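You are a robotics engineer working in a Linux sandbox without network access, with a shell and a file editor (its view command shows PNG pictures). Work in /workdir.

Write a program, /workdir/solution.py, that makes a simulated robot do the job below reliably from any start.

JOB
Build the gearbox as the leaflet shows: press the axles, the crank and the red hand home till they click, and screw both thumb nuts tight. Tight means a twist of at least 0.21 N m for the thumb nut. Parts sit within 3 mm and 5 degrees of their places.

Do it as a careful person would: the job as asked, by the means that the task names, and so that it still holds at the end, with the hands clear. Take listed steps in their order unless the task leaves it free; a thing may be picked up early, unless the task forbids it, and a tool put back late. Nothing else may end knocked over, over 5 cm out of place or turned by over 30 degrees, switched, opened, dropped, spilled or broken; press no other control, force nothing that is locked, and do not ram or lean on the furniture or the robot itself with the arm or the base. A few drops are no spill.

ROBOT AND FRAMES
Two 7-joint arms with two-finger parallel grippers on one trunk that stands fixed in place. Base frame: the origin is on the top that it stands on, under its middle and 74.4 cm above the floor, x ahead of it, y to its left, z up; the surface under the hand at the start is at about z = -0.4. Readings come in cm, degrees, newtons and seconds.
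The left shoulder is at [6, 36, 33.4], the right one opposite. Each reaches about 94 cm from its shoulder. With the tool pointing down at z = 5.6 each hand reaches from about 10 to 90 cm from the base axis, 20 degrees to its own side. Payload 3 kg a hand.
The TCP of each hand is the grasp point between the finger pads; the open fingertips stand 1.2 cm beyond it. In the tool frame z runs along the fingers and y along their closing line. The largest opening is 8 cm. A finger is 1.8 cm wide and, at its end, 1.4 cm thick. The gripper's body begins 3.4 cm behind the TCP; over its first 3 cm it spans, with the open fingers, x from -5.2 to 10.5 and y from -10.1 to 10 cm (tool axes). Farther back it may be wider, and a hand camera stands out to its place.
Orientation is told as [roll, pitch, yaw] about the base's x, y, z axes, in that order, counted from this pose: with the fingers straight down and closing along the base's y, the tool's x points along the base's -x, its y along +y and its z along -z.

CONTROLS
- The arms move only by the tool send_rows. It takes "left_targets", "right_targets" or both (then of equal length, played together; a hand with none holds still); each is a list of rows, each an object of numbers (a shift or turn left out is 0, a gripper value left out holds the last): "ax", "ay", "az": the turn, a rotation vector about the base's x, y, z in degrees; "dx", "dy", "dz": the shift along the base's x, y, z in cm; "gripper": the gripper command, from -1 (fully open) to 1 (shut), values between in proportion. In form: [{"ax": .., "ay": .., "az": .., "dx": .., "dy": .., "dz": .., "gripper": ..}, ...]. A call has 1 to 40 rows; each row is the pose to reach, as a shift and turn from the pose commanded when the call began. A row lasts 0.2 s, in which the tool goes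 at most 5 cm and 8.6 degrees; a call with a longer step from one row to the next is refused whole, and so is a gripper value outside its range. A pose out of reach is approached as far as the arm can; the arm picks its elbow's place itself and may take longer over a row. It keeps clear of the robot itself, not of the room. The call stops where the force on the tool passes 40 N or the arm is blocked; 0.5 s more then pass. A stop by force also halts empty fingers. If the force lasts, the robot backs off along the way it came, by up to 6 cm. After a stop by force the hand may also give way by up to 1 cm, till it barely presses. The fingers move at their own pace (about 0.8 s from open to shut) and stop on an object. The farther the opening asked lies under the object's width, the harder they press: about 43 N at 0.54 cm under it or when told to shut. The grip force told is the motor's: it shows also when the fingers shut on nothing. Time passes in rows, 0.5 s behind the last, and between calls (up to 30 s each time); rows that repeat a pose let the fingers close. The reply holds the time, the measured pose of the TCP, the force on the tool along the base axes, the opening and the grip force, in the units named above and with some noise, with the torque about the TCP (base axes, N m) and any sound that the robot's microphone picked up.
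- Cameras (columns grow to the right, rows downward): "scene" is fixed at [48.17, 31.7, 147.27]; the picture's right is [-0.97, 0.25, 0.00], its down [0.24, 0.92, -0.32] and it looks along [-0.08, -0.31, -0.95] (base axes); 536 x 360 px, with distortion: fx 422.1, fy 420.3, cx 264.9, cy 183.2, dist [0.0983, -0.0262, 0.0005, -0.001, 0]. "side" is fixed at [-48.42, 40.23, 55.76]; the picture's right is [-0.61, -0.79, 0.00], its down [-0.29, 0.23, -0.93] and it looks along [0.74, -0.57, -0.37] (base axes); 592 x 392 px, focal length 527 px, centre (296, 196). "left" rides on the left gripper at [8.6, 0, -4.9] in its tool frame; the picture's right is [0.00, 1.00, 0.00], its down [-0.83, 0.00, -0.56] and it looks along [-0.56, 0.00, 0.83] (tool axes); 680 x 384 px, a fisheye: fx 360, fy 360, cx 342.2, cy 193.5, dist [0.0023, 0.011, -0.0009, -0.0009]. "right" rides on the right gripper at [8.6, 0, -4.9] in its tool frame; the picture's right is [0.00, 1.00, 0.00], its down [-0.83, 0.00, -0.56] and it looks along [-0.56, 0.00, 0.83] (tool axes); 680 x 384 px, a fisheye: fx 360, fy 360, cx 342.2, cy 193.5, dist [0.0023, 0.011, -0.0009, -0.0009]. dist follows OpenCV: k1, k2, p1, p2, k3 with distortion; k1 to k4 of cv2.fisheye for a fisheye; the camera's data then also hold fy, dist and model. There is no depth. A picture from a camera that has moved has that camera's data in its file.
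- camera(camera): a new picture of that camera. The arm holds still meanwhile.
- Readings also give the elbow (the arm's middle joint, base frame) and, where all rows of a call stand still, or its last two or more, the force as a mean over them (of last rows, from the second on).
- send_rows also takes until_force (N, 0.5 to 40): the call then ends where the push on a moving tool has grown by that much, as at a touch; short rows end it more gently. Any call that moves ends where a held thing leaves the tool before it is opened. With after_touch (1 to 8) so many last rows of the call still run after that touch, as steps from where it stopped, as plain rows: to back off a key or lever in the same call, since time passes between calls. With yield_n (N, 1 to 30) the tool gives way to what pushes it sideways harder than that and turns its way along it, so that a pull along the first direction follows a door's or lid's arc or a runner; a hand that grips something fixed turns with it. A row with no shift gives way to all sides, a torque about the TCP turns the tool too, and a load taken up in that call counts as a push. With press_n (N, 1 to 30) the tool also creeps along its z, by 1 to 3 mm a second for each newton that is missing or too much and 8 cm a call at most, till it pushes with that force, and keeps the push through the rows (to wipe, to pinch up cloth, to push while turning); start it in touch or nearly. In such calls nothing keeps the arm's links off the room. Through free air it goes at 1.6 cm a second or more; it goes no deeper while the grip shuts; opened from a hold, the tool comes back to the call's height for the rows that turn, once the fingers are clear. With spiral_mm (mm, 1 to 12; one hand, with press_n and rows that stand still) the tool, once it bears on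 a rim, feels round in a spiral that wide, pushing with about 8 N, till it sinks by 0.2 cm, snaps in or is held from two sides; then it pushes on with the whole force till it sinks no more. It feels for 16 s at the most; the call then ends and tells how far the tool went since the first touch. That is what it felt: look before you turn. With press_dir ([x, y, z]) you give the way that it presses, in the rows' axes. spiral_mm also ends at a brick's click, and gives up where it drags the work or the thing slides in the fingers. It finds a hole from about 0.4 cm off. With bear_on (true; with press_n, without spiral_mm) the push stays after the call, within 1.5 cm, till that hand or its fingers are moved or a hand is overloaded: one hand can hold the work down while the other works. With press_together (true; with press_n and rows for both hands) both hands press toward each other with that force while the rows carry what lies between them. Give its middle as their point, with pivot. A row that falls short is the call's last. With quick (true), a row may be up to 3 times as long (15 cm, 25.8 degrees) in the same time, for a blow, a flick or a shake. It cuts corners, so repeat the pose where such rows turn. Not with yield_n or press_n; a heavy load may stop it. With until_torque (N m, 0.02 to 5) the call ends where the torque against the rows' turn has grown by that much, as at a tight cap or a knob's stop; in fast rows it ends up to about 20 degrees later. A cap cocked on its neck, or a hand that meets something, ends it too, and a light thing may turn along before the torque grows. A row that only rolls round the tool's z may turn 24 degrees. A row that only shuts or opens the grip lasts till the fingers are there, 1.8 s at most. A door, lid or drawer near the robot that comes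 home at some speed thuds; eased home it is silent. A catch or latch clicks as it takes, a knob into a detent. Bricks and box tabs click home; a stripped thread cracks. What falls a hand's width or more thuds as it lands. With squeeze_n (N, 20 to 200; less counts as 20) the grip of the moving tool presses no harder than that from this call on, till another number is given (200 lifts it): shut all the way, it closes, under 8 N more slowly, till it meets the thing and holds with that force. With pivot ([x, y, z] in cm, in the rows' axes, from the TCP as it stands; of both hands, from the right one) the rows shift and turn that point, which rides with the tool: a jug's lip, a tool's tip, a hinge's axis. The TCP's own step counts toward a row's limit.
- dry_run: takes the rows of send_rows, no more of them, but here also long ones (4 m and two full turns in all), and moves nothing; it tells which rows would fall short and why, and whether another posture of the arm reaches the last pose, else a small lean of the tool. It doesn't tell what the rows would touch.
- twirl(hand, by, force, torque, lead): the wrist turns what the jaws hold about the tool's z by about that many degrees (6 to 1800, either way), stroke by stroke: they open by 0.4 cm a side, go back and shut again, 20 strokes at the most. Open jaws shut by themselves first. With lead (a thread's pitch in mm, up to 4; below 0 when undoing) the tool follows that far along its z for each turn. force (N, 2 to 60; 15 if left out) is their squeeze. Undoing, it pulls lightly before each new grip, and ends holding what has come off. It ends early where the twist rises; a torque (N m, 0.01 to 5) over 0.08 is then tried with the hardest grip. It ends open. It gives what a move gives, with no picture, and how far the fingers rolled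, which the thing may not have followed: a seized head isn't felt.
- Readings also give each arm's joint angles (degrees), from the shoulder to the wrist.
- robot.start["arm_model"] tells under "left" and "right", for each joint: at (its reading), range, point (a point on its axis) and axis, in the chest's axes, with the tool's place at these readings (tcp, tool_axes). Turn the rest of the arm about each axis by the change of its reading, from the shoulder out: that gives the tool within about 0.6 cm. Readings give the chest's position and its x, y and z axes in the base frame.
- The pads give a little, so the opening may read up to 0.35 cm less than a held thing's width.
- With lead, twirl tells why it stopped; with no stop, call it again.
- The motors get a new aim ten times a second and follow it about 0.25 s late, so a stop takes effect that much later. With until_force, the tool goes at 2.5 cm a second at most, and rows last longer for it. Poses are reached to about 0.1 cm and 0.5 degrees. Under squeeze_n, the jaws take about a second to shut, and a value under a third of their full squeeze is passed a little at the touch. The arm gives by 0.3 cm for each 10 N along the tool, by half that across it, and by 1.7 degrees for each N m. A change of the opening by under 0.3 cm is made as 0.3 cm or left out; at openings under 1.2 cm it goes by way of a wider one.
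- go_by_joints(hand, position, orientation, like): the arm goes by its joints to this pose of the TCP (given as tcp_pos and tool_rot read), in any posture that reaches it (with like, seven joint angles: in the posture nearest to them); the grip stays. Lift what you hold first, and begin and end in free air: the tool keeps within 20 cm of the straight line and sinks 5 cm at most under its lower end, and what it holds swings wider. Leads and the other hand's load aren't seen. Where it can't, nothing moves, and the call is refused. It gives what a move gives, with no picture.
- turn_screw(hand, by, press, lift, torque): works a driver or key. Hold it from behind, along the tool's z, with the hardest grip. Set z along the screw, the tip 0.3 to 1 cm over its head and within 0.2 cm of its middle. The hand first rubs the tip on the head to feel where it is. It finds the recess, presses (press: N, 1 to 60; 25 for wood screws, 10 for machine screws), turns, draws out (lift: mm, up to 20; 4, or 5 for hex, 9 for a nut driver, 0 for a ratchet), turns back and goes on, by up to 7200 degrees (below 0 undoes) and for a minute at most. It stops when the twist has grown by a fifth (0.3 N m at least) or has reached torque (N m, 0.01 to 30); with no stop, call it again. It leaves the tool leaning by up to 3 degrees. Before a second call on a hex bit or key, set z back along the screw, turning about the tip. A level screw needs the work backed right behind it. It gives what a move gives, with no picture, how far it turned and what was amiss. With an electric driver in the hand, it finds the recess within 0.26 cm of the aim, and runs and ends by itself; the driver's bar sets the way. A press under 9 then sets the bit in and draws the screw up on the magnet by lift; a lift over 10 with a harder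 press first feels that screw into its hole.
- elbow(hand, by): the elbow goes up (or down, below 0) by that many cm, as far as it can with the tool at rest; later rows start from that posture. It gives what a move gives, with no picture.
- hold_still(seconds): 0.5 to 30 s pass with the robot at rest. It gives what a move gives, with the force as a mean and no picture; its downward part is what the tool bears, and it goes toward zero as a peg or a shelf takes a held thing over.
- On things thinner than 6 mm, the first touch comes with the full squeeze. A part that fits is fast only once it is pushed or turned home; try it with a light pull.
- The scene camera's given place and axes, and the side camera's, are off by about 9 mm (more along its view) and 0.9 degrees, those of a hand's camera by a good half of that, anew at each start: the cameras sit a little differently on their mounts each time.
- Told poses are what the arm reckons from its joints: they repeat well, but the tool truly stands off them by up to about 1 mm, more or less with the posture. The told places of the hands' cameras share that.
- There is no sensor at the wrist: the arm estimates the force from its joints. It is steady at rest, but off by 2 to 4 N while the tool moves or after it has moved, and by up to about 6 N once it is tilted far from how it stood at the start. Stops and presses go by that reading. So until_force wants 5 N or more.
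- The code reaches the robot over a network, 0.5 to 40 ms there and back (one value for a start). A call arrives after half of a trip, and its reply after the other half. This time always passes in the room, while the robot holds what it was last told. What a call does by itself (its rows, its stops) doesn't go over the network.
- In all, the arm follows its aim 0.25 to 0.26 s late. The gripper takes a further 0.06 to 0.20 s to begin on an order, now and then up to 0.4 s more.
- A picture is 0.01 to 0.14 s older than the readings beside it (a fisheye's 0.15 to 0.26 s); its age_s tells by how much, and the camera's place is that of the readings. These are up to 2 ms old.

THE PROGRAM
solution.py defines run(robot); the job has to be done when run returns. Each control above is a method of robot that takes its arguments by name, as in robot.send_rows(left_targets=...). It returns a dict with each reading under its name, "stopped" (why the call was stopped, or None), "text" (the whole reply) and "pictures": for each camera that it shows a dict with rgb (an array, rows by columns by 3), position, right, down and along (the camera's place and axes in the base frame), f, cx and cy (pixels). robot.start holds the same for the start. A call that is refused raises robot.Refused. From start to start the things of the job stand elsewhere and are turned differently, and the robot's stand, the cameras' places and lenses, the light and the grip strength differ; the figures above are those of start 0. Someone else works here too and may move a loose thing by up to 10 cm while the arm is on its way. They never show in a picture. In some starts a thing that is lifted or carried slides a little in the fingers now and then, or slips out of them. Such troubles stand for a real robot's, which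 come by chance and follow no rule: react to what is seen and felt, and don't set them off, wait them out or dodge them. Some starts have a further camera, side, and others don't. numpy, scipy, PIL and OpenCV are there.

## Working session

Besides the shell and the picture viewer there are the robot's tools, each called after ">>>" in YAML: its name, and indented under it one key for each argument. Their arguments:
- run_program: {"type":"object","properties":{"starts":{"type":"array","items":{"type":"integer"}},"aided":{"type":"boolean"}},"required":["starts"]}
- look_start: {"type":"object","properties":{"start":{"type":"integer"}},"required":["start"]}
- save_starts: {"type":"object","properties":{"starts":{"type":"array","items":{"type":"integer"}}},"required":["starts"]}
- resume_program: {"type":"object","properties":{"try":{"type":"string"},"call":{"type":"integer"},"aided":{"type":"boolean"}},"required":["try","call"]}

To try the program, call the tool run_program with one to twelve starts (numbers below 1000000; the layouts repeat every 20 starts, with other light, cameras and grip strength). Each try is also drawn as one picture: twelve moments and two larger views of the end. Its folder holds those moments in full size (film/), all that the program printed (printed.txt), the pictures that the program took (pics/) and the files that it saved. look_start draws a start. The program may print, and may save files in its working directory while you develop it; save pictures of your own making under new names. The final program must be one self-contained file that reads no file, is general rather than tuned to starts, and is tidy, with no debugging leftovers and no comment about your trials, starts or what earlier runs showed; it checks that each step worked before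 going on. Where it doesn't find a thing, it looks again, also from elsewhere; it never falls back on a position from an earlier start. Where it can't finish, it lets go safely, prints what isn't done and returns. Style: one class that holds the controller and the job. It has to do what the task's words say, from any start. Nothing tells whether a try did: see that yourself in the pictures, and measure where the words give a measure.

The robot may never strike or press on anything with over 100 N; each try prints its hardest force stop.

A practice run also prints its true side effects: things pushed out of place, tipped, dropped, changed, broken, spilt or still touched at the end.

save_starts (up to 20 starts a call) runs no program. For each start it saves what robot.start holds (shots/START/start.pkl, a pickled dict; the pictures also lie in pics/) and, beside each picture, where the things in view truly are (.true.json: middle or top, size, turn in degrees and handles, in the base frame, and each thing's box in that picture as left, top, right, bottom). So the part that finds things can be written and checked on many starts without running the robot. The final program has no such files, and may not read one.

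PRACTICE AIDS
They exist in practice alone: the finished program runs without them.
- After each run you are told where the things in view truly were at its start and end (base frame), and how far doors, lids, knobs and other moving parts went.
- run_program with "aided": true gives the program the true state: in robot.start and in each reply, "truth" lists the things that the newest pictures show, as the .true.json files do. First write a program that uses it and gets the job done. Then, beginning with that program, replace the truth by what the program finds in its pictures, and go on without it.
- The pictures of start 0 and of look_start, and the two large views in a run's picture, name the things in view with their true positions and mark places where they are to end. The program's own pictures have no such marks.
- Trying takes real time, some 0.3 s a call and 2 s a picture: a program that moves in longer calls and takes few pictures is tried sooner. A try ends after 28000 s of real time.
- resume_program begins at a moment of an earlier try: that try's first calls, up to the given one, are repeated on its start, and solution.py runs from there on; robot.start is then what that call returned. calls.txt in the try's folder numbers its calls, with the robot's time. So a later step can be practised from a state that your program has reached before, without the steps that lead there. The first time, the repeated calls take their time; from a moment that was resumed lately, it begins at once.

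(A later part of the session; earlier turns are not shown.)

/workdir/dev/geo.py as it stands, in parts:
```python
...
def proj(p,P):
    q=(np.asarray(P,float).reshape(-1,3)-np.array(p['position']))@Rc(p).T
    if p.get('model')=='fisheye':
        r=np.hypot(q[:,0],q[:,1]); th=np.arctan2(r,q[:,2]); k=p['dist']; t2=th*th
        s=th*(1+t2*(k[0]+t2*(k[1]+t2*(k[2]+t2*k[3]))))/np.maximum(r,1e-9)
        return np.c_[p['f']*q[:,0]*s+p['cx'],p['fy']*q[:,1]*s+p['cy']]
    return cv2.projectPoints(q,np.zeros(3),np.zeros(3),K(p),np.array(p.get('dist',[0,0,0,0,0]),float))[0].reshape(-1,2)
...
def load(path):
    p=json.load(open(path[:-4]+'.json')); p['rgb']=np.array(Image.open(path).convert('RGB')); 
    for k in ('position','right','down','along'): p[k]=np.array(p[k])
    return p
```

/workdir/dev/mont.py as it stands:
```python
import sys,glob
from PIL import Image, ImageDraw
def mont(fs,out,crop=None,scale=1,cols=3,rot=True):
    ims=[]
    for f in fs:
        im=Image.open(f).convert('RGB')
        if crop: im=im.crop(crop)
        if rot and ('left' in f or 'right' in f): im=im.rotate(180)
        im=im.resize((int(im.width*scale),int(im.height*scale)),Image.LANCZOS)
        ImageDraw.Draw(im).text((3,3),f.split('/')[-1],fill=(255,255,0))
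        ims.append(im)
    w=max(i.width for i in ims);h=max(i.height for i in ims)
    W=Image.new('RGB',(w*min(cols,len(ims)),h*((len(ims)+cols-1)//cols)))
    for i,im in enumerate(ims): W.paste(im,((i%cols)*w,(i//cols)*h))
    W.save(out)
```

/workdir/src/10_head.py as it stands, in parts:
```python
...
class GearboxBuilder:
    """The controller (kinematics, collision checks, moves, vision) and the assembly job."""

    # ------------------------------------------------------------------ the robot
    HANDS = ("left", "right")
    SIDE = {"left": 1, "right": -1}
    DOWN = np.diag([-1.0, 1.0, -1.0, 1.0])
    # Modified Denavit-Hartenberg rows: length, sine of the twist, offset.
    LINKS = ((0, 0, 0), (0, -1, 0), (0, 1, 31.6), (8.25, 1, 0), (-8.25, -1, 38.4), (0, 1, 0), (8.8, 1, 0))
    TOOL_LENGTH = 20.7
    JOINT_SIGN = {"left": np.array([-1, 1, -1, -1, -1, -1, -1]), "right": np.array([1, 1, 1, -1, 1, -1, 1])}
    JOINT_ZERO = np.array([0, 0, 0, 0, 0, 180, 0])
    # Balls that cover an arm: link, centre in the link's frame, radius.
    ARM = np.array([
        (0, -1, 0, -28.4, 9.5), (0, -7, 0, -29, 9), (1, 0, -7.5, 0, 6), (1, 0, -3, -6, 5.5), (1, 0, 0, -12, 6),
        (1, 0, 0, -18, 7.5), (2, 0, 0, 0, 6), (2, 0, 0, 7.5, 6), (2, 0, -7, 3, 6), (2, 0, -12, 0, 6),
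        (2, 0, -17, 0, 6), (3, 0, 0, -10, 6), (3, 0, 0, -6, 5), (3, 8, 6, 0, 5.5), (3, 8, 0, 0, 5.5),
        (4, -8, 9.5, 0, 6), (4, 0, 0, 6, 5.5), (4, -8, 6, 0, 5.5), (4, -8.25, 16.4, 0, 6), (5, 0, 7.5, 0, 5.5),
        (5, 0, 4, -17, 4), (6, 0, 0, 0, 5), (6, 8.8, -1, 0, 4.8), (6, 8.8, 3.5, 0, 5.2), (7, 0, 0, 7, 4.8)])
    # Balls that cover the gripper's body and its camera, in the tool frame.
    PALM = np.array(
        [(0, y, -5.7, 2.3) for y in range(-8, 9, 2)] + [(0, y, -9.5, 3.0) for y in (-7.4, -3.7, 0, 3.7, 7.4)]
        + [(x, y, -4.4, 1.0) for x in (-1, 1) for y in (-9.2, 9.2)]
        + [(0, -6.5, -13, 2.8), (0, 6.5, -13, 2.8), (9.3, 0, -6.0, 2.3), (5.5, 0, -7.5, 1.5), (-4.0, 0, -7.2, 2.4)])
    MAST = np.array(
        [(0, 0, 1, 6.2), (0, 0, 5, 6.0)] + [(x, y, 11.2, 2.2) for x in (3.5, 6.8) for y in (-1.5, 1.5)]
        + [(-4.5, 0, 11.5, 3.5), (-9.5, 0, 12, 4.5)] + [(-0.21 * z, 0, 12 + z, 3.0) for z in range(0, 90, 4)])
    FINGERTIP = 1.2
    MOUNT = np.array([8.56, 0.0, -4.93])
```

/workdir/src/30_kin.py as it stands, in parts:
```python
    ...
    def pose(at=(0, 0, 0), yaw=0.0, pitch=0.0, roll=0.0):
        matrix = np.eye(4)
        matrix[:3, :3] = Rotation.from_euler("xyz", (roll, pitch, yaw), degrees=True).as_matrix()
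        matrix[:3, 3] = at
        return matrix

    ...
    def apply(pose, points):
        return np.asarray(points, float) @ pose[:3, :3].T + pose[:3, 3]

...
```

View /workdir/v/a.png

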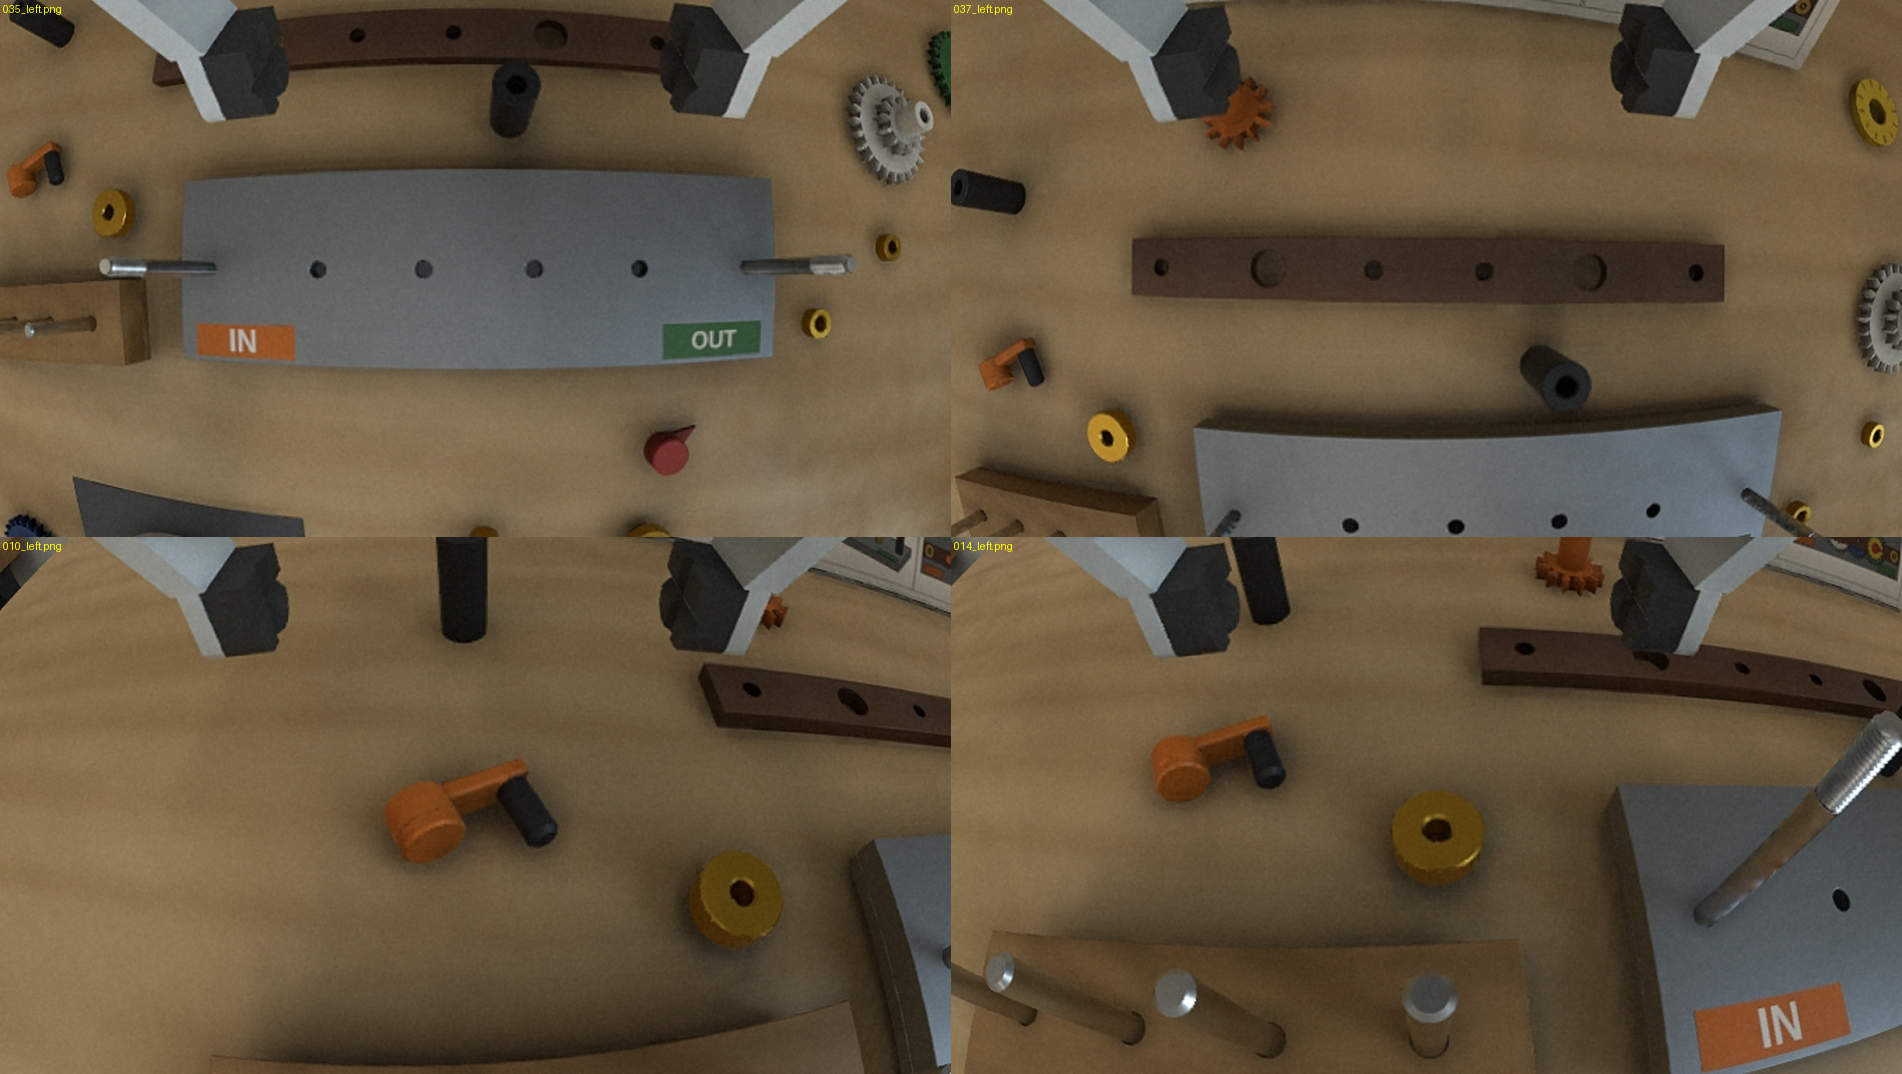

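```bash
cd /workdir && cat > /tmp/t.py <<'E'
import pickle,numpy as np,sys,cv2
sys.path.insert(0,'dev')
st,V=pickle.load(open(f'data/views3.pkl','rb'))
p=V[10][2]
print({k:v for k,v in p.items() if k!='rgb'})
for t in st['truth']: print(t)
# colour statistics of big parts
import geo
import matplotlib
E
python3 /tmp/t.py; python3 -c "
import sys; sys.path.insert(0,'dev')
from mont import mont
import glob
fs=sorted(glob.glob('runs/004_start3/pics/*_*.png'))
fs=[f for f in fs if 40<int(f.split('/')[-1][:3])]
print(fs)
mont(fs[:18],'v/a.png',cols=6,scale=1.2,crop=(220,60,460,320))
"
```

```text
{'position': array([24.13, 21.  , 18.85]), 'right': array([ 0.6384,  0.7697, -0.0039]), 'down': array([ 0.6365, -0.5252,  0.5646]), 'along': array([ 0.4326, -0.363 , -0.8253]), 'f': 360.0, 'cx': 342.2, 'cy': 193.5, 'fy': 360.0, 'dist': array([ 0.0023,  0.011 , -0.0009, -0.0009]), 'model': 'fisheye', 'age_s': 0.196}
{'name': 'gearbox base', 'centre': [30.6, 15.5, 5.4], 'size': [33.0, 10.0, 10.8], 'yaw': -90.0, 'tilt': 0, 'foot_top_z': [0.0, 10.8]}
{'name': 'short brass collar', 'centre': [27.1, -5.3, 0.5], 'size': [1.8, 1.8, 1.0], 'yaw': 91.0, 'tilt': 0, 'foot_top_z': [0.0, 1.0]}
{'name': 'short brass collar', 'centre': [31.8, -12.1, 0.5], 'size': [1.8, 1.8, 1.0], 'yaw': -19.0, 'tilt': 0, 'foot_top_z': [0.0, 1.0]}
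{'name': 'medium brass collar', 'centre': [15.0, 15.3, 1.0], 'size': [1.8, 1.8, 2.1], 'yaw': 174.0, 'tilt': 0, 'foot_top_z': [0.0, 2.1]}
{'name': 'tall brass collar', 'centre': [35.9, -34.9, 1.6], 'size': [1.8, 1.8, 3.2], 'yaw': -66.0, 'tilt': 0, 'foot_top_z': [0.0, 3.2]}
{'name': 'input pinion', 'centre': [52.6, 29.9, 3.4], 'size': [4.2, 4.2, 6.9], 'yaw': -142.0, 'tilt': 0, 'foot_top_z': [0.0, 6.9]}
{'name': 'double gear', 'centre': [40.0, -13.2, 2.1], 'size': [7.7, 7.7, 4.3], 'yaw': 19.0, 'tilt': 0, 'foot_top_z': [0.0, 4.3]}
{'name': 'double gear', 'centre': [7.1, 52.0, 1.6], 'size': [7.7, 7.7, 3.2], 'yaw': -153.0, 'tilt': 0, 'foot_top_z': [0.0, 3.2]}
{'name': 'output gear', 'centre': [46.1, -24.4, 2.6], 'size': [7.7, 7.7, 5.3], 'yaw': 13.0, 'tilt': 0, 'foot_top_z': [0.0, 5.3]}
{'name': 'pillar sleeve', 'centre': [48.9, 46.9, 2.6], 'size': [2.2, 2.2, 5.4], 'yaw': 0.0, 'tilt': 0, 'foot_top_z': [0.0, 5.3]}
{'name': 'pillar sleeve', 'centre': [38.9, 13.7, 2.6], 'size': [2.2, 2.2, 5.4], 'yaw': -69.0, 'tilt': 0, 'foot_top_z': [0.0, 5.3]}
{'name': 'wooden bridge', 'centre': [43.9, 19.5, 0.5], 'size': [33.0, 3.2, 1.0], 'yaw': -91.0, 'tilt': 0, 'foot_top_z': [0.0, 1.0]}
{'name': 'scale ring', 'centre': [54.8, -12.8, 0.4], 'size': [5.0, 5.0, 0.9], 'yaw': 128.0, 'tilt': 0, 'foot_top_z': [0.0, 0.9]}
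{'name': 'steel axle', 'centre': [27.1, 50.5, 4.3], 'size': [0.8, 0.8, 7.5], 'yaw': -177.0, 'tilt': 0, 'foot_top_z': [0.6, 8.1]}
{'name': 'steel axle', 'centre': [27.2, 46.5, 4.3], 'size': [0.8, 0.8, 7.5], 'yaw': -177.0, 'tilt': 0, 'foot_top_z': [0.6, 8.1]}
{'name': 'steel axle', 'centre': [27.4, 42.5, 4.3], 'size': [0.8, 0.8, 7.5], 'yaw': -177.0, 'tilt': 0, 'foot_top_z': [0.6, 8.1]}
['runs/004_start3/pics/042_right.png', 'runs/004_start3/pics/047_right.png', 'runs/004_start3/pics/052_right.png', 'runs/004_start3/pics/056_right.png', 'runs/004_start3/pics/061_right.png', 'runs/004_start3/pics/066_right.png', 'runs/004_start3/pics/071_right.png', 'runs/004_start3/pics/074_right.png']Traceback (most recent call last):
  File "/tmp/t.py", line 9, in <module>
    import matplotlib
ModuleNotFoundError: No module named 'matplotlib'
```

View /workdir/v/a.png

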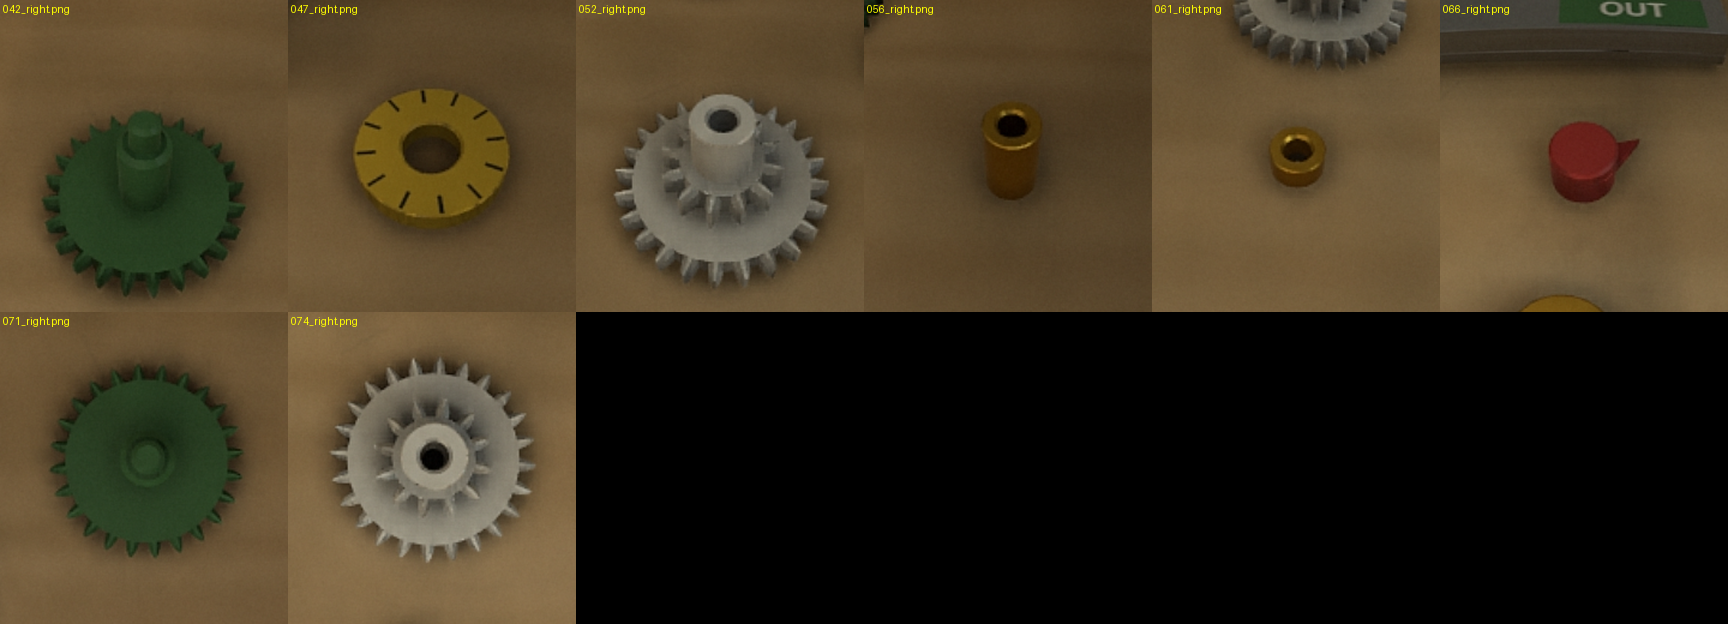

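```bash
cd /workdir && cat > /tmp/t.py <<'E'
import pickle,numpy as np,sys,cv2
sys.path.insert(0,'dev')
import geo
def tint(p):
    L=np.log(cv2.GaussianBlur(p['rgb'].astype('float32'),(0,0),0.8)+4); F=L[...,:2]-L[...,1:]; f=F[::3,::3].reshape(-1,2); m=np.array([.24,.42])
    l=L.mean(2)
    for r in (.22,.15,.1,.06):
        k=np.linalg.norm(f-m,axis=1)<r; m=np.median(f[k],0)
    return F-m,l-np.median(l[::3,::3].ravel()[k]),m
D={}
W=[]
for s in range(20):
    if s==9: continue
    st,V=pickle.load(open(f'data/views{s}.pkl','rb'))
    for v in V:
        p=v[2]; F,l,m=tint(p); W.append(m)
        for t in st['truth']:
            n=t['name']; c=np.array(t['centre']); sz=t['size']
            if n=='double gear': n='white' if sz[2]>4 else 'blue'
            if 'collar' in n: n='collar'
            if np.linalg.norm(c-p['position'])>50: continue
            y=np.radians(t['yaw']); R=np.array([[np.cos(y),-np.sin(y),0],[np.sin(y),np.cos(y),0],[0,0,1]])
            P=(np.random.rand(150,3)-.5)*sz*(.7,.7,1)
            if n in('gearbox base','white','blue','output gear','input pinion'): P[:,2]=-sz[2]/2+(2 if n=='gearbox base' else 1)
            uv=geo.proj(p,P@R.T+c).round().astype(int)
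            if not((uv>=0).all() and (uv<(680,280)).all()): continue
            D.setdefault(n,[]).append(np.c_[F[uv[:,1],uv[:,0]],l[uv[:,1],uv[:,0]],p['rgb'][uv[:,1],uv[:,0]]])
W=np.array(W); print(np.percentile(W,(0,5,50,95,100),axis=0).round(2))
ims=[]
for n,d in D.items():
    d=np.vstack(d); col=[]
    for (i,j,lo) in ((0,1,(-1,-1.4)),(2,1,(-2,-1.4))):
        S=100; H=np.zeros((320,300)); u=((d[:,[i,j]]-lo)*S).astype(int); ok=(u>=0).all(1)&(u<(300,320)).all(1)
        np.add.at(H,(319-u[ok,1],u[ok,0]),1)
        im=cv2.applyColorMap((np.log1p(H)/np.log1p(H.max())*255).astype('uint8'),cv2.COLORMAP_INFERNO)
        for g in np.arange(-2,2.1,.5):
            x=int((g-lo[0])*S); y=319-int((g-lo[1])*S); c=(120,120,120) if g==0 else (50,50,50)
            cv2.line(im,(x,0),(x,320),c); cv2.line(im,(0,y),(300,y),c)
        cv2.putText(im,n+(' a-b' if i==0 else ' l-b'),(3,12),0,.45,(255,255,255)); im[:,-1]=255; im[-1]=255; col.append(im)
    ims.append(np.hstack(col))
while len(ims)%3: ims.append(ims[0]*0)
cv2.imwrite('v/a.png',np.vstack([np.hstack(ims[i:i+3]) for i in range(0,len(ims),3)]))
E
python3 /tmp/t.py
```

```text
[[0.09 0.24]
 [0.12 0.28]
 [0.19 0.36]
 [0.27 0.43]
 [0.3  0.46]]
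```

View /workdir/v/a.png

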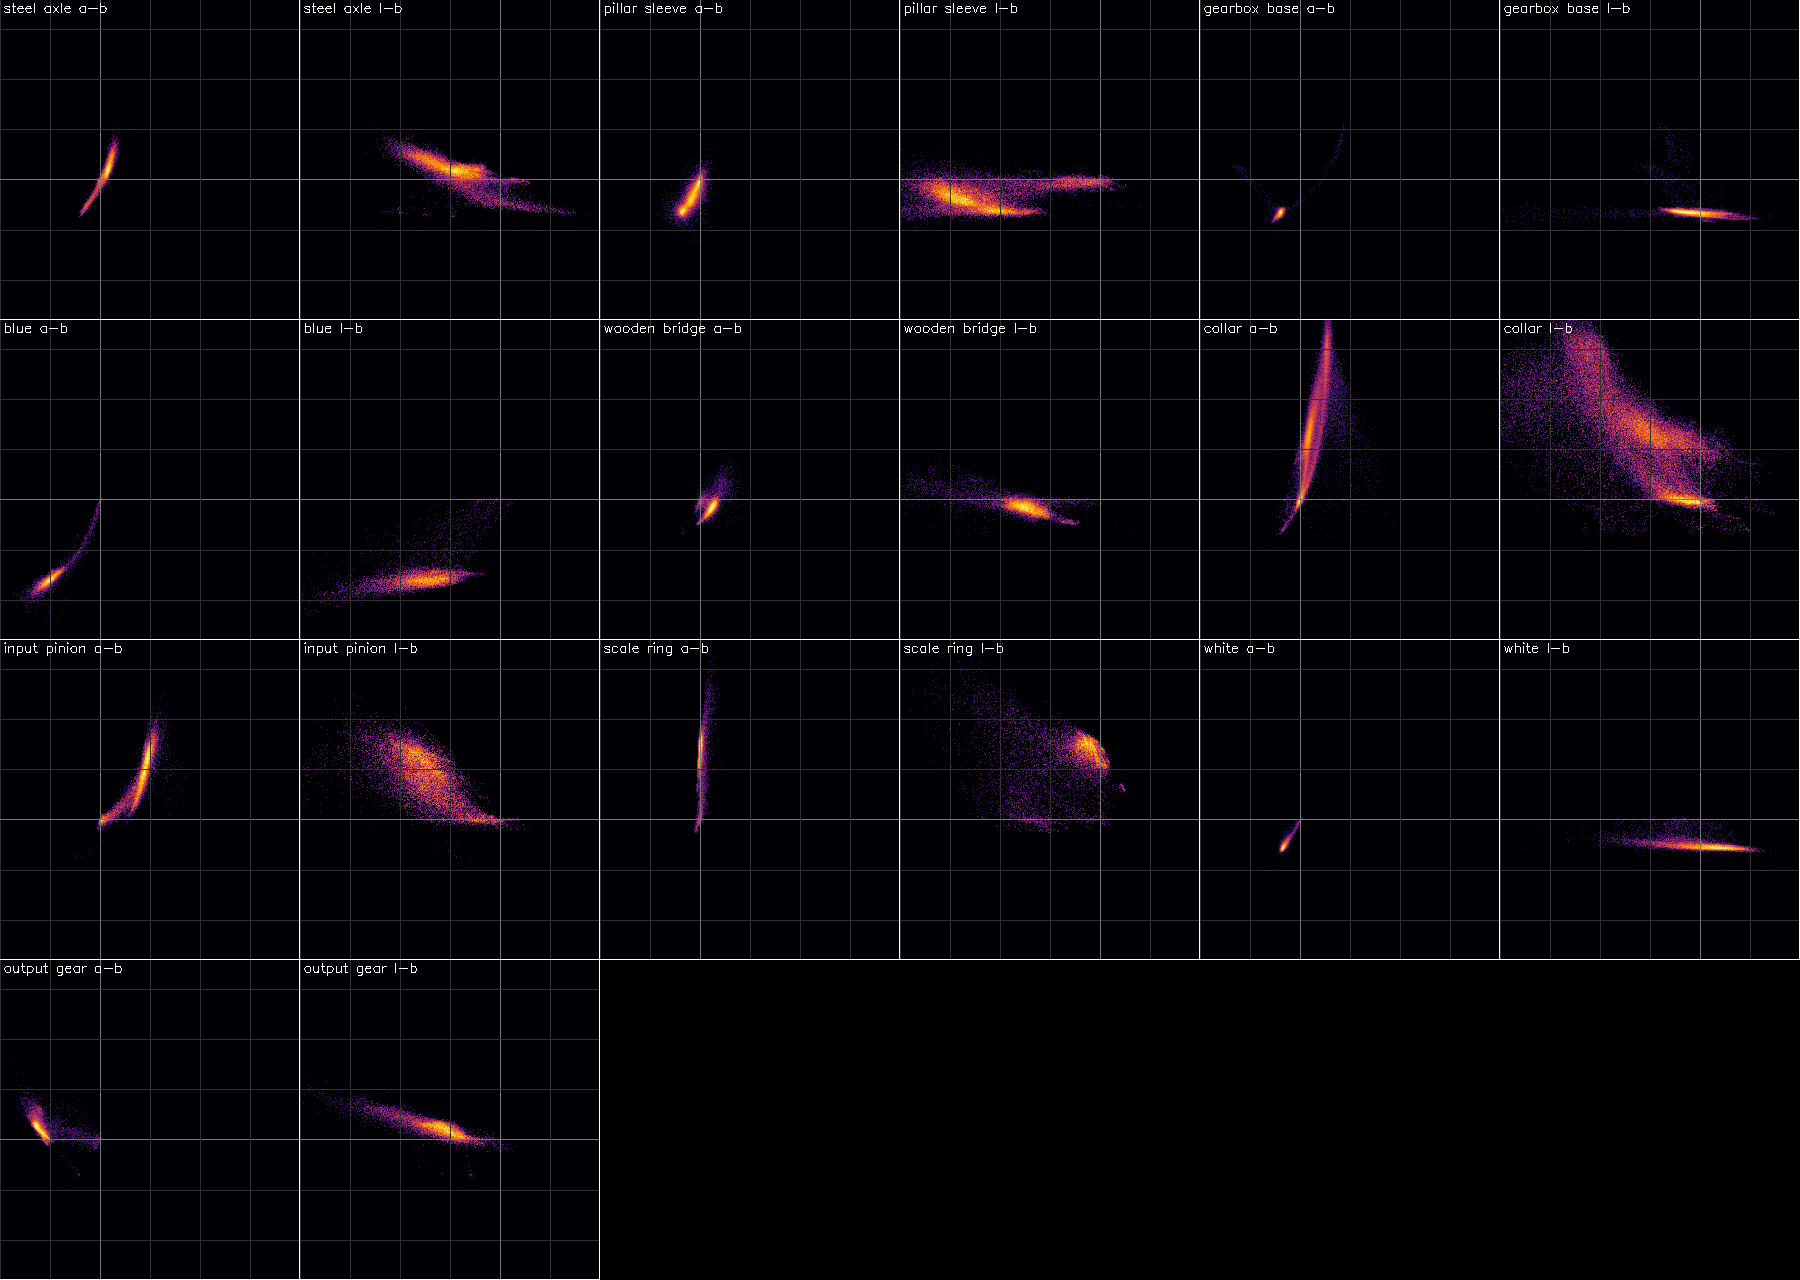

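```bash
cd /workdir && cat > src/15_things.py <<'E'

    # ------------------------------------------------------------------ the things
    # A colour is where all its rows are positive. A row weighs log(R/G), log(G/B) and log brightness,
    # each taken relative to the table's wood, and adds a constant.
    COLOURS = {
        "wood": ((1, 0, 0, .06), (-1, 0, 0, .06), (0, 1, 0, .1), (0, -1, 0, .1)),
        "grey": ((-.5, -.85, 0, -.17), (0, 1, 0, .55), (1, -.6, 0, .2), (-1, .6, 0, .09), (0, 0, .3, .3)),
        "blue": ((0, -1, 0, -.5),),
        "green": ((-1, .6, 0, -.3),),
        "orange": ((1, -.17, 0, -.22), (-.4, 1, 0, .2), (.6, .5, .1, -.15)),
        "red": ((1, -.6, 0, -.48), (.4, -1, 0, -.2)),
        "brass": ((0, 1, .15, -.27), (-1, .17, 0, .2), (1, 0, 0, .2)),
        "brown": ((1, -.6, 0, -.085), (-1, .6, 0, .35), (0, 0, -.3, -.04), (-1, 0, 0, .36)),
        "black": ((0, -.3, -.3, -.35), (1, -.6, 0, .2), (-1, .6, 0, .12), (0, 1, 0, .6), (0, -1, 0, .3))}
E
cat > src/20_see.py <<'E'

    # ================================================================== pictures
    def view(self, hand, picture):
        """A picture with its camera's told pose, and its colours measured against the table's wood."""
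        rgb = picture["rgb"].astype(np.float32)
        logs = np.log(cv2.GaussianBlur(rgb, (0, 0), 0.8) + 4)
        tint = np.dstack([logs[..., :2] - logs[..., 1:], logs.mean(2)])
        samples, wood = tint[::4, ::4].reshape(-1, 3), np.array([0.21, 0.39, 0])
        for radius in (0.2, 0.14, 0.1, 0.06):
            near = np.linalg.norm(samples[:, :2] - wood[:2], axis=1) < radius
            if near.any():
                wood = np.median(samples[near], 0)
        told = np.eye(4)
        told[:3] = np.transpose([picture[key] for key in ("right", "down", "along", "position")])
        lens = np.array([[picture["f"], 0, picture["cx"]], [0, picture["fy"], picture["cy"]], [0, 0, 1]])
        return SimpleNamespace(hand=hand, told=told, lens=lens, dist=np.array(picture["dist"], float),
                               rgb=picture["rgb"], tint=(tint - wood).astype(np.float32), masks={})

    def mask(self, view, colour):
        if colour not in view.masks:
            rows = np.array(self.COLOURS[colour], np.float32)
            view.masks[colour] = (rows[:, :3] @ view.tint.reshape(-1, 3).T + rows[:, 3:] > 0).all(0).reshape(
                view.tint.shape[:2]).astype(np.uint8)
        return view.masks[colour]

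    def camera(self, view):
        """Where the camera truly was: its told pose, corrected by how it sits on its mount."""
        return view.told @ self.seating[view.hand]

    def project(self, view, points, camera=None):
        camera = self.camera(view) if camera is None else camera
        local = (np.reshape(points, (-1, 3)) - camera[:3, 3]) @ camera[:3, :3]
        off_axis = np.hypot(local[:, 0], local[:, 1]) + 1e-9
        angle = np.minimum(np.arctan2(off_axis, local[:, 2]), 1.6)
        bent = angle * np.polyval(np.r_[view.dist[::-1], 1], angle ** 2)
        return local[:, :2] * (bent / off_axis)[:, None] * view.lens.diagonal()[:2] + view.lens[:2, 2]

    def rays(self, view, pixels):
        flat = cv2.fisheye.undistortPoints(np.reshape(pixels, (-1, 1, 2)).astype(float), view.lens, view.dist)
        rays = np.c_[flat[:, 0], np.ones(len(flat))] @ self.camera(view)[:3, :3].T
        return rays / np.linalg.norm(rays, axis=1)[:, None]

    def cast(self, view, pixels, height):
        """Where the pixels' rays meet a level plane."""
        eye, rays = self.camera(view)[:3, 3], self.rays(view, pixels)
        return eye + rays * (height - eye[2]) / np.minimum(rays[:, 2:], -1e-3)

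    @staticmethod
    def sample(image, pixels):
        """Values of an image at a grid of pixels."""
        return cv2.remap(image, pixels.astype(np.float32), None, cv2.INTER_LINEAR, borderMode=cv2.BORDER_REPLICATE)
E
cat > dev/off.py <<'E'
import pickle,numpy as np,sys,cv2,glob,time
sys.path.insert(0,'/workdir/dev')
np.set_printoptions(suppress=True,linewidth=200,precision=3)
exec(''.join(open(f).read() for f in sorted(glob.glob('/workdir/src/*.py'))))
STARTS=[s for s in range(20) if s!=9]
class Rb:
    class Refused(Exception): pass
def blank(st=None):
    g=GearboxBuilder.__new__(GearboxBuilder); g.seating={h:np.eye(4) for h in g.HANDS}
    return g
def data(s): return pickle.load(open(f'/workdir/data/views{s}.pkl','rb'))
PAL=dict(grey=(200,200,200),blue=(0,0,255),green=(0,200,0),brown=(140,60,140),orange=(255,130,0),red=(255,0,0),brass=(255,255,0),black=(0,130,130))
def classes(g,v):
    im=np.zeros_like(v.rgb); im[g.mask(v,'wood')>0]=(50,40,30)
    for c,col in PAL.items(): im[g.mask(v,c)>0]=col
    return im
def sheet(ims,cols,out='/workdir/v/a.png',scale=1):
    h=max(i.shape[0] for i in ims); w=max(i.shape[1] for i in ims)
    W=np.zeros((h*((len(ims)+cols-1)//cols),w*cols,3),'uint8')
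    for i,im in enumerate(ims): W[i//cols*h:i//cols*h+im.shape[0],i%cols*w:i%cols*w+im.shape[1]]=im
    if scale!=1: W=cv2.resize(W,None,fx=scale,fy=scale,interpolation=cv2.INTER_AREA if scale<1 else cv2.INTER_CUBIC)
    cv2.imwrite(out,W[...,::-1])
E
cat > /tmp/t.py <<'E'
exec(open('/workdir/dev/off.py').read())
g=blank(); ims=[]
for s,i in ((0,1),(7,5),(12,0),(13,6),(16,2),(18,15)):
    st,V=data(s); v=g.view(V[i][1],V[i][2]); ims+=[v.rgb[::-1,::-1],classes(g,v)[::-1,::-1]]
sheet(ims,4,scale=.72)
E
python3 /tmp/t.py
```

```text
(no output)
```

View /workdir/v/a.png

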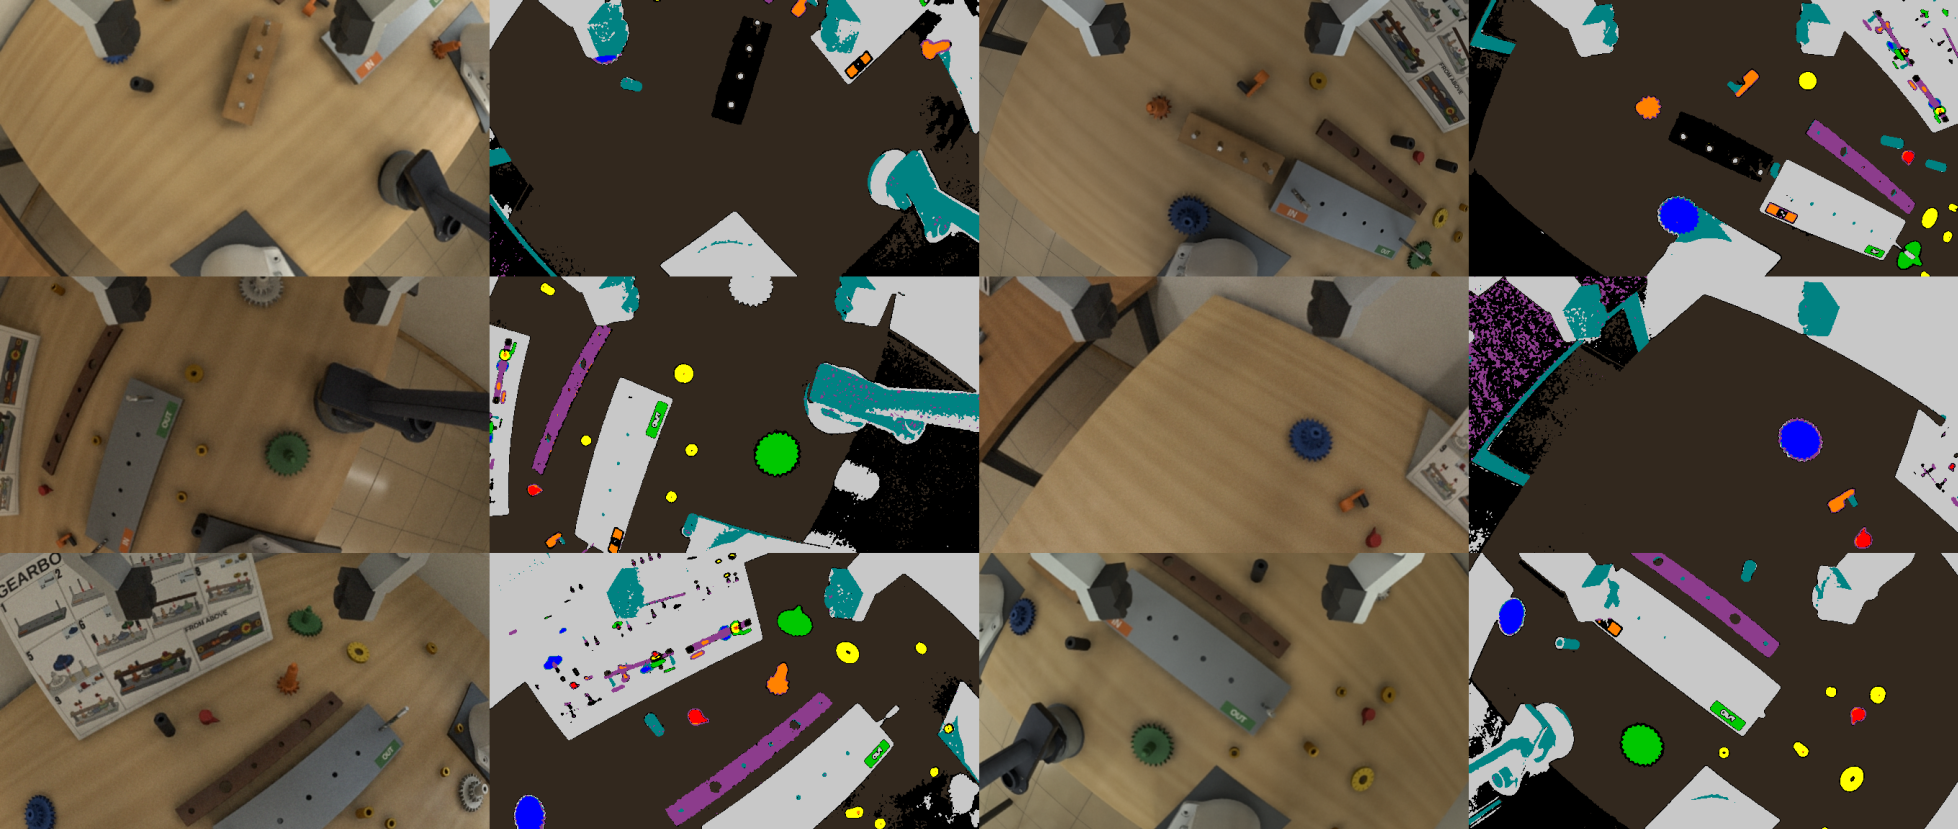

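```bash
cd /workdir && cat > src/22_fit.py <<'E'

    # ================================================================== outlines
    @staticmethod
    def cylinder(radius, low, high, x=0.0, corners=32):
        turn = np.linspace(0, 2 * np.pi, corners, endpoint=False)
        return np.array([(x + radius * np.cos(a), radius * np.sin(a), z) for z in {low, high} for a in turn])

    @staticmethod
    def box(xs, ys, zs):
        return np.array(list(product(xs, ys, zs)), float)

    def outline(self, view, solids, camera):
        """Points on the outline of convex solids as the camera sees them, their pixels and outward normals."""
        eye = camera[:3, 3]
        sights = [(solid - eye) / np.linalg.norm(solid - eye, axis=1)[:, None] for solid in solids]
        axis = np.vstack(sights).mean(0)
        across = np.linalg.svd(axis[None])[2][1]
        plane = np.array([across, np.cross(axis, across)]) * view.lens[0, 0]
        rings = []
        for solid, sight in zip(solids, sights):
            flat = sight @ plane.T / np.maximum(sight @ axis, 0.02)[:, None]
            order = cv2.convexHull(flat.astype(np.float32), returnPoints=False)[:, 0]
            order = np.r_[order, order[0]]
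            rings.append((solid[order], sight[order]))
        points, ahead = [], []
        for corners, sight in rings:
            run = np.r_[0, np.linalg.norm(np.diff(sight, axis=0), axis=1).cumsum()] * view.lens[0, 0]
            stops = np.arange(0.5, run[-1] - 0.2, max(1.5, run[-1] / 240))
            here, onward = (np.transpose([np.interp(at, run, column) for column in corners.T])
                            for at in (stops, stops + 0.2))
            free = np.ones(len(here), bool)
            for _, other in rings:
                if other is not sight:
                    free &= ((here - eye) @ np.cross(other[:-1], other[1:]).T).min(1) < 1e-9
            points.append(here[free])
            ahead.append(onward[free])
        points = np.vstack(points)
        pixels = self.project(view, points, camera)
        along = self.project(view, np.vstack(ahead), camera) - pixels
        return points, pixels, along[:, ::-1] * (1, -1) / (np.linalg.norm(along, axis=1)[:, None] + 1e-12)

    def in_sight(self, view, pixels):
        height, width = view.hidden.shape
        column, row = np.clip(pixels, 0, (width - 1, height - 1)).astype(int).T
        return view.hidden[row, column] == 0

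    def edges(self, view, shape, camera, reach):
        """Looks across a shape's outline, so many pixels each way, for the edge of its colour.

        Returns rows of point (3), normal (2), pixel of the edge (2), its offset and its strength.
        """
        found = [np.zeros((0, 9))]
        steps = np.arange(-reach - 3, reach + 3.1, 0.5)
        for colour, solids in shape.items():
            points, pixels, normals = self.outline(view, solids, camera)
            seen = self.in_sight(view, pixels)
            if not seen.any():
                continue
            points, pixels, normals = points[seen], pixels[seen], normals[seen]
            lines = pixels[:, None] + steps[:, None] * normals[:, None]
            member = self.sample(self.mask(view, colour), lines).cumsum(1, dtype=float) / 6
            inner, outer = member[:, 6:-6] - member[:, :-12], member[:, 12:] - member[:, 6:-6]
            profile = self.sample(view.rgb, lines).astype(float)
            slope = np.linalg.norm(profile[:, 4:] - profile[:, :-4], axis=2)[:, 4:-4]
            contrast = slope / (np.linalg.norm(profile, axis=2).mean(1, keepdims=True) + 30)
            strength = inner - outer + inner * np.minimum(contrast / 0.2, 1)
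            middle = steps[6:-6]
            best = (strength - 0.4 * np.abs(middle) / reach).argmax(1)
            offset = middle[best]
            for _ in range(2):
                weight = slope ** 2 * np.exp(-((middle - offset[:, None]) / 2) ** 2) + 1e-9
                offset = weight @ middle / weight.sum(1)
            found.append(np.c_[points, normals, pixels + offset[:, None] * normals, offset,
                               strength[np.arange(len(best)), best]])
        return np.vstack(found)

    def adjust(self, views, shape, cameras, spread, reaches):
        """Finds the values for which cameras(values), given in the shape's frame, see its outline in place."""
        spread = np.array(spread, float)
        values, nudges = np.zeros(len(spread)), np.diag(spread)[spread > 0]
        for reach in reaches:
            matches = [self.edges(view, shape, camera, reach) for view, camera in zip(views, cameras(values))]
            matches = [rows[rows[:, 8] > 0.5] for rows in matches]

            def misses(trial):
                return np.concatenate([((self.project(view, rows[:, :3], camera) - rows[:, 5:7]) * rows[:, 3:5]).sum(1)
                                       for view, camera, rows in zip(views, cameras(trial), matches)])

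            miss = misses(values)
            slopes = np.array([(misses(values + nudge / 1000) - miss) * 1000 for nudge in nudges])
            step, so_far = np.zeros(len(nudges)), values[spread > 0] / spread[spread > 0]
            for scale in np.array([1, 0.5, 0.25, 0.25]) * reach:
                weighted = slopes * 0.1 / (1 + ((miss + step @ slopes) / scale) ** 2)
                step = -np.linalg.solve(weighted @ slopes.T + np.eye(len(step)), weighted @ miss + so_far)
            values = values + step @ nudges
        return values

    @staticmethod
    def nudged(pose, by):
        """A pose shifted by the first three values and turned about its own origin by the last three."""
        moved = pose.copy()
        moved[:3, :3] = cv2.Rodrigues(np.radians(by[3:6]))[0] @ pose[:3, :3]
        moved[:3, 3] += by[:3]
        return moved

    def fit(self, views, shape, pose, spread, reaches=(9, 5, 3)):
        """Moves a shape, by about the given spreads (three shifts, three turns), onto its outline in the views."""
        cameras = np.array([self.camera(view) for view in views])
        return self.nudged(pose, self.adjust(views, shape, lambda by: np.linalg.inv(self.nudged(pose, by)) @ cameras,
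                                             spread, reaches))
E
python3 - <<'E'
s=open('/workdir/src/20_see.py').read()
s=s.replace("def view(self, hand, picture):","def view(self, hand, picture, tool, opening):")
s=s.replace('''        return SimpleNamespace(hand=hand, told=told, lens=lens, dist=np.array(picture["dist"], float),
                               rgb=picture["rgb"], tint=(tint - wood).astype(np.float32), masks={})
''','''        view = SimpleNamespace(hand=hand, tool=tool, told=told, lens=lens, dist=np.array(picture["dist"], float),
                               rgb=picture["rgb"], tint=(tint - wood).astype(np.float32), masks={},
                               hidden=np.pad(np.zeros(np.subtract(rgb.shape[:2], 8), np.uint8), 4, constant_values=1))
        for side in (1, -1):
            finger = self.apply(tool, (self.FINGER + (0, opening / 2, 0)) * (1, side, 1))
            cv2.fillConvexPoly(view.hidden, cv2.convexHull(self.project(view, finger).astype(np.int32)), 1)
        return view
''')
open('/workdir/src/20_see.py','w').write(s)
s=open('/workdir/src/10_head.py').read()
s=s.replace("    FINGERTIP = 1.2\n","""    # Corners of a generous hull round one finger, from its pad outward.
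    FINGER = np.array([(x, y, z) for x in (-1.4, 1.4) for y, z in ((-0.2, 1.6), (1.9, 1.6), (-0.2, -3.4), (3.6, -3.4))])
    FINGERTIP = 1.2
""")
open('/workdir/src/10_head.py','w').write(s)
E
cat >> dev/off.py <<'E'
def draw(g,v,shape,pose,im=None,k=1,col=(0,255,0),reach=None):
    im=cv2.resize(v.rgb,None,fx=k,fy=k,interpolation=cv2.INTER_CUBIC) if im is None else im
    cam=np.linalg.inv(pose)@g.camera(v)
    def dots(P,c):
        for p in ((P+.5)*k-.5).round().astype(int):
            if 0<=p[0]<im.shape[1] and 0<=p[1]<im.shape[0]: im[p[1],p[0]]=c
    for c,sol in shape.items(): dots(g.outline(v,sol,cam)[1],col)
    if reach:
        e=g.edges(v,shape,cam,reach); dots(e[e[:,8]>.5][:,5:7],(255,0,255))
    return im
def crop(g,v,shape,pose,size=240,reach=None,pad=8,text=''):
    P=g.project(v,g.apply(pose,np.vstack([np.vstack(s) for s in shape.values()])))
    c=(P.min(0)+P.max(0))/2; half=np.ptp(P,axis=0).max()/2+pad; k=size/2/half
    im=cv2.warpAffine(v.rgb,np.array([[k,0,size/2-k*c[0]],[0,k,size/2-k*c[1]]]),(size,size),flags=cv2.INTER_CUBIC)
    im=np.clip(im*(110/max(im.mean(),20)),0,255).astype('uint8')
    cam=np.linalg.inv(pose)@g.camera(v)
    def dots(P,col):
        for p in ((P-c)*k+size/2).round().astype(int):
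            if 0<=p[0]<size and 0<=p[1]<size: im[p[1],p[0]]=col
    for cc,sol in shape.items(): dots(g.outline(v,sol,cam)[1],(0,255,255))
    if reach:
        e=g.edges(v,shape,cam,reach); dots(e[e[:,8]>.5][:,5:7],(255,0,255))
    im=im[::-1,::-1].copy(); cv2.putText(im,text,(2,11),0,.38,(255,255,255)); return im
E
cat > /tmp/t.py <<'E'
exec(open('/workdir/dev/off.py').read())
g=blank()
def base(q):
    L,W,H,x0,x1,y0,y1,u0,u1,h1,h2,h3,h4,r=q
    return {'grey':[g.box((-L,L),(-W,W),(0,H))],'orange':[g.box((x0,x1),(y0,y1),(H,))],'green':[g.box((u0,u1),(y0,y1),(H,))],
      'black':[g.cylinder(r,H,H,x) for x in (h1,h2,h3,h4)]}
q=np.array([16.5,5,2,-15.7,-9.7,-4.9,-2.9,9.7,15.7,-8.1,-2.7,2.7,8.1,.43])
ims=[]
for s in (3,7):
    st,V=data(s); T=st['truth'][0]; B=g.pose((*T['centre'][:2],T['foot_top_z'][0]),T['yaw'])
    for h in g.HANDS:
        g.seating[h]=np.eye(4)
        vs=[g.view(h,v[2],v[3],8) for v in V if v[1]==h and v[0]=='calib']
        told=np.array([v.told for v in vs]); t=time.time()
        val=g.adjust(vs,base(q),lambda b:np.linalg.inv(g.nudged(B,b[:6]))@told@g.nudged(np.eye(4),b[6:]),(1,1,.5,0,0,2,.5,.5,.5,.7,.7,.7),(20,12,6,3,3))
        print(s,h,val,time.time()-t); g.seating[h]=g.nudged(np.eye(4),val[6:])
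        for v in vs:
            e=g.edges(v,base(q),np.linalg.inv(g.nudged(B,val[:6]))@g.camera(v),3); e=e[e[:,8]>.5]; print(len(e),np.median(abs(e[:,7])).round(2),end=' | ')
        print()
        v=vs[3]; im=draw(g,v,base(q),g.nudged(B,val[:6]),k=1.4); hid=cv2.resize(v.hidden,im.shape[1::-1]); im[cv2.morphologyEx(hid,cv2.MORPH_GRADIENT,np.ones((2,2)))>0]=255; ims.append(im[::-1,::-1])
sheet(ims,2)
E
python3 /tmp/t.py
```

```text
3 left [ 0.067 -0.101 -0.085  0.     0.    -0.052  0.009  0.185  0.125  0.311  0.301  0.33 ] 0.19462919235229492
345 0.6 | 552 0.57 | 408 0.87 | 477 0.53 | 376 0.58 | 586 0.82 | 527 0.88 | 
3 right [ 0.055 -0.027  0.148  0.     0.    -0.462  0.197 -0.066  0.096  0.268 -0.237 -0.083] 0.18270206451416016
412 0.88 | 561 1.18 | 336 0.93 | 350 0.43 | 483 1.11 | 525 0.75 | 430 0.72 | 
7 left [-0.086  0.004  0.005  0.     0.     0.346 -0.393 -0.389 -0.849  0.062  0.343 -0.29 ] 0.1729736328125
324 0.35 | 552 0.63 | 412 0.35 | 464 0.26 | 364 0.29 | 464 0.9 | 424 0.59 | 
7 right [-0.056  0.003 -0.032  0.     0.     0.326 -0.195  0.568  0.231 -0.651  0.097  0.181] 0.17116355895996094
404 0.95 | 557 1.06 | 356 0.59 | 330 0.48 | 411 0.64 | 564 0.9 | 426 0.61 | 
```

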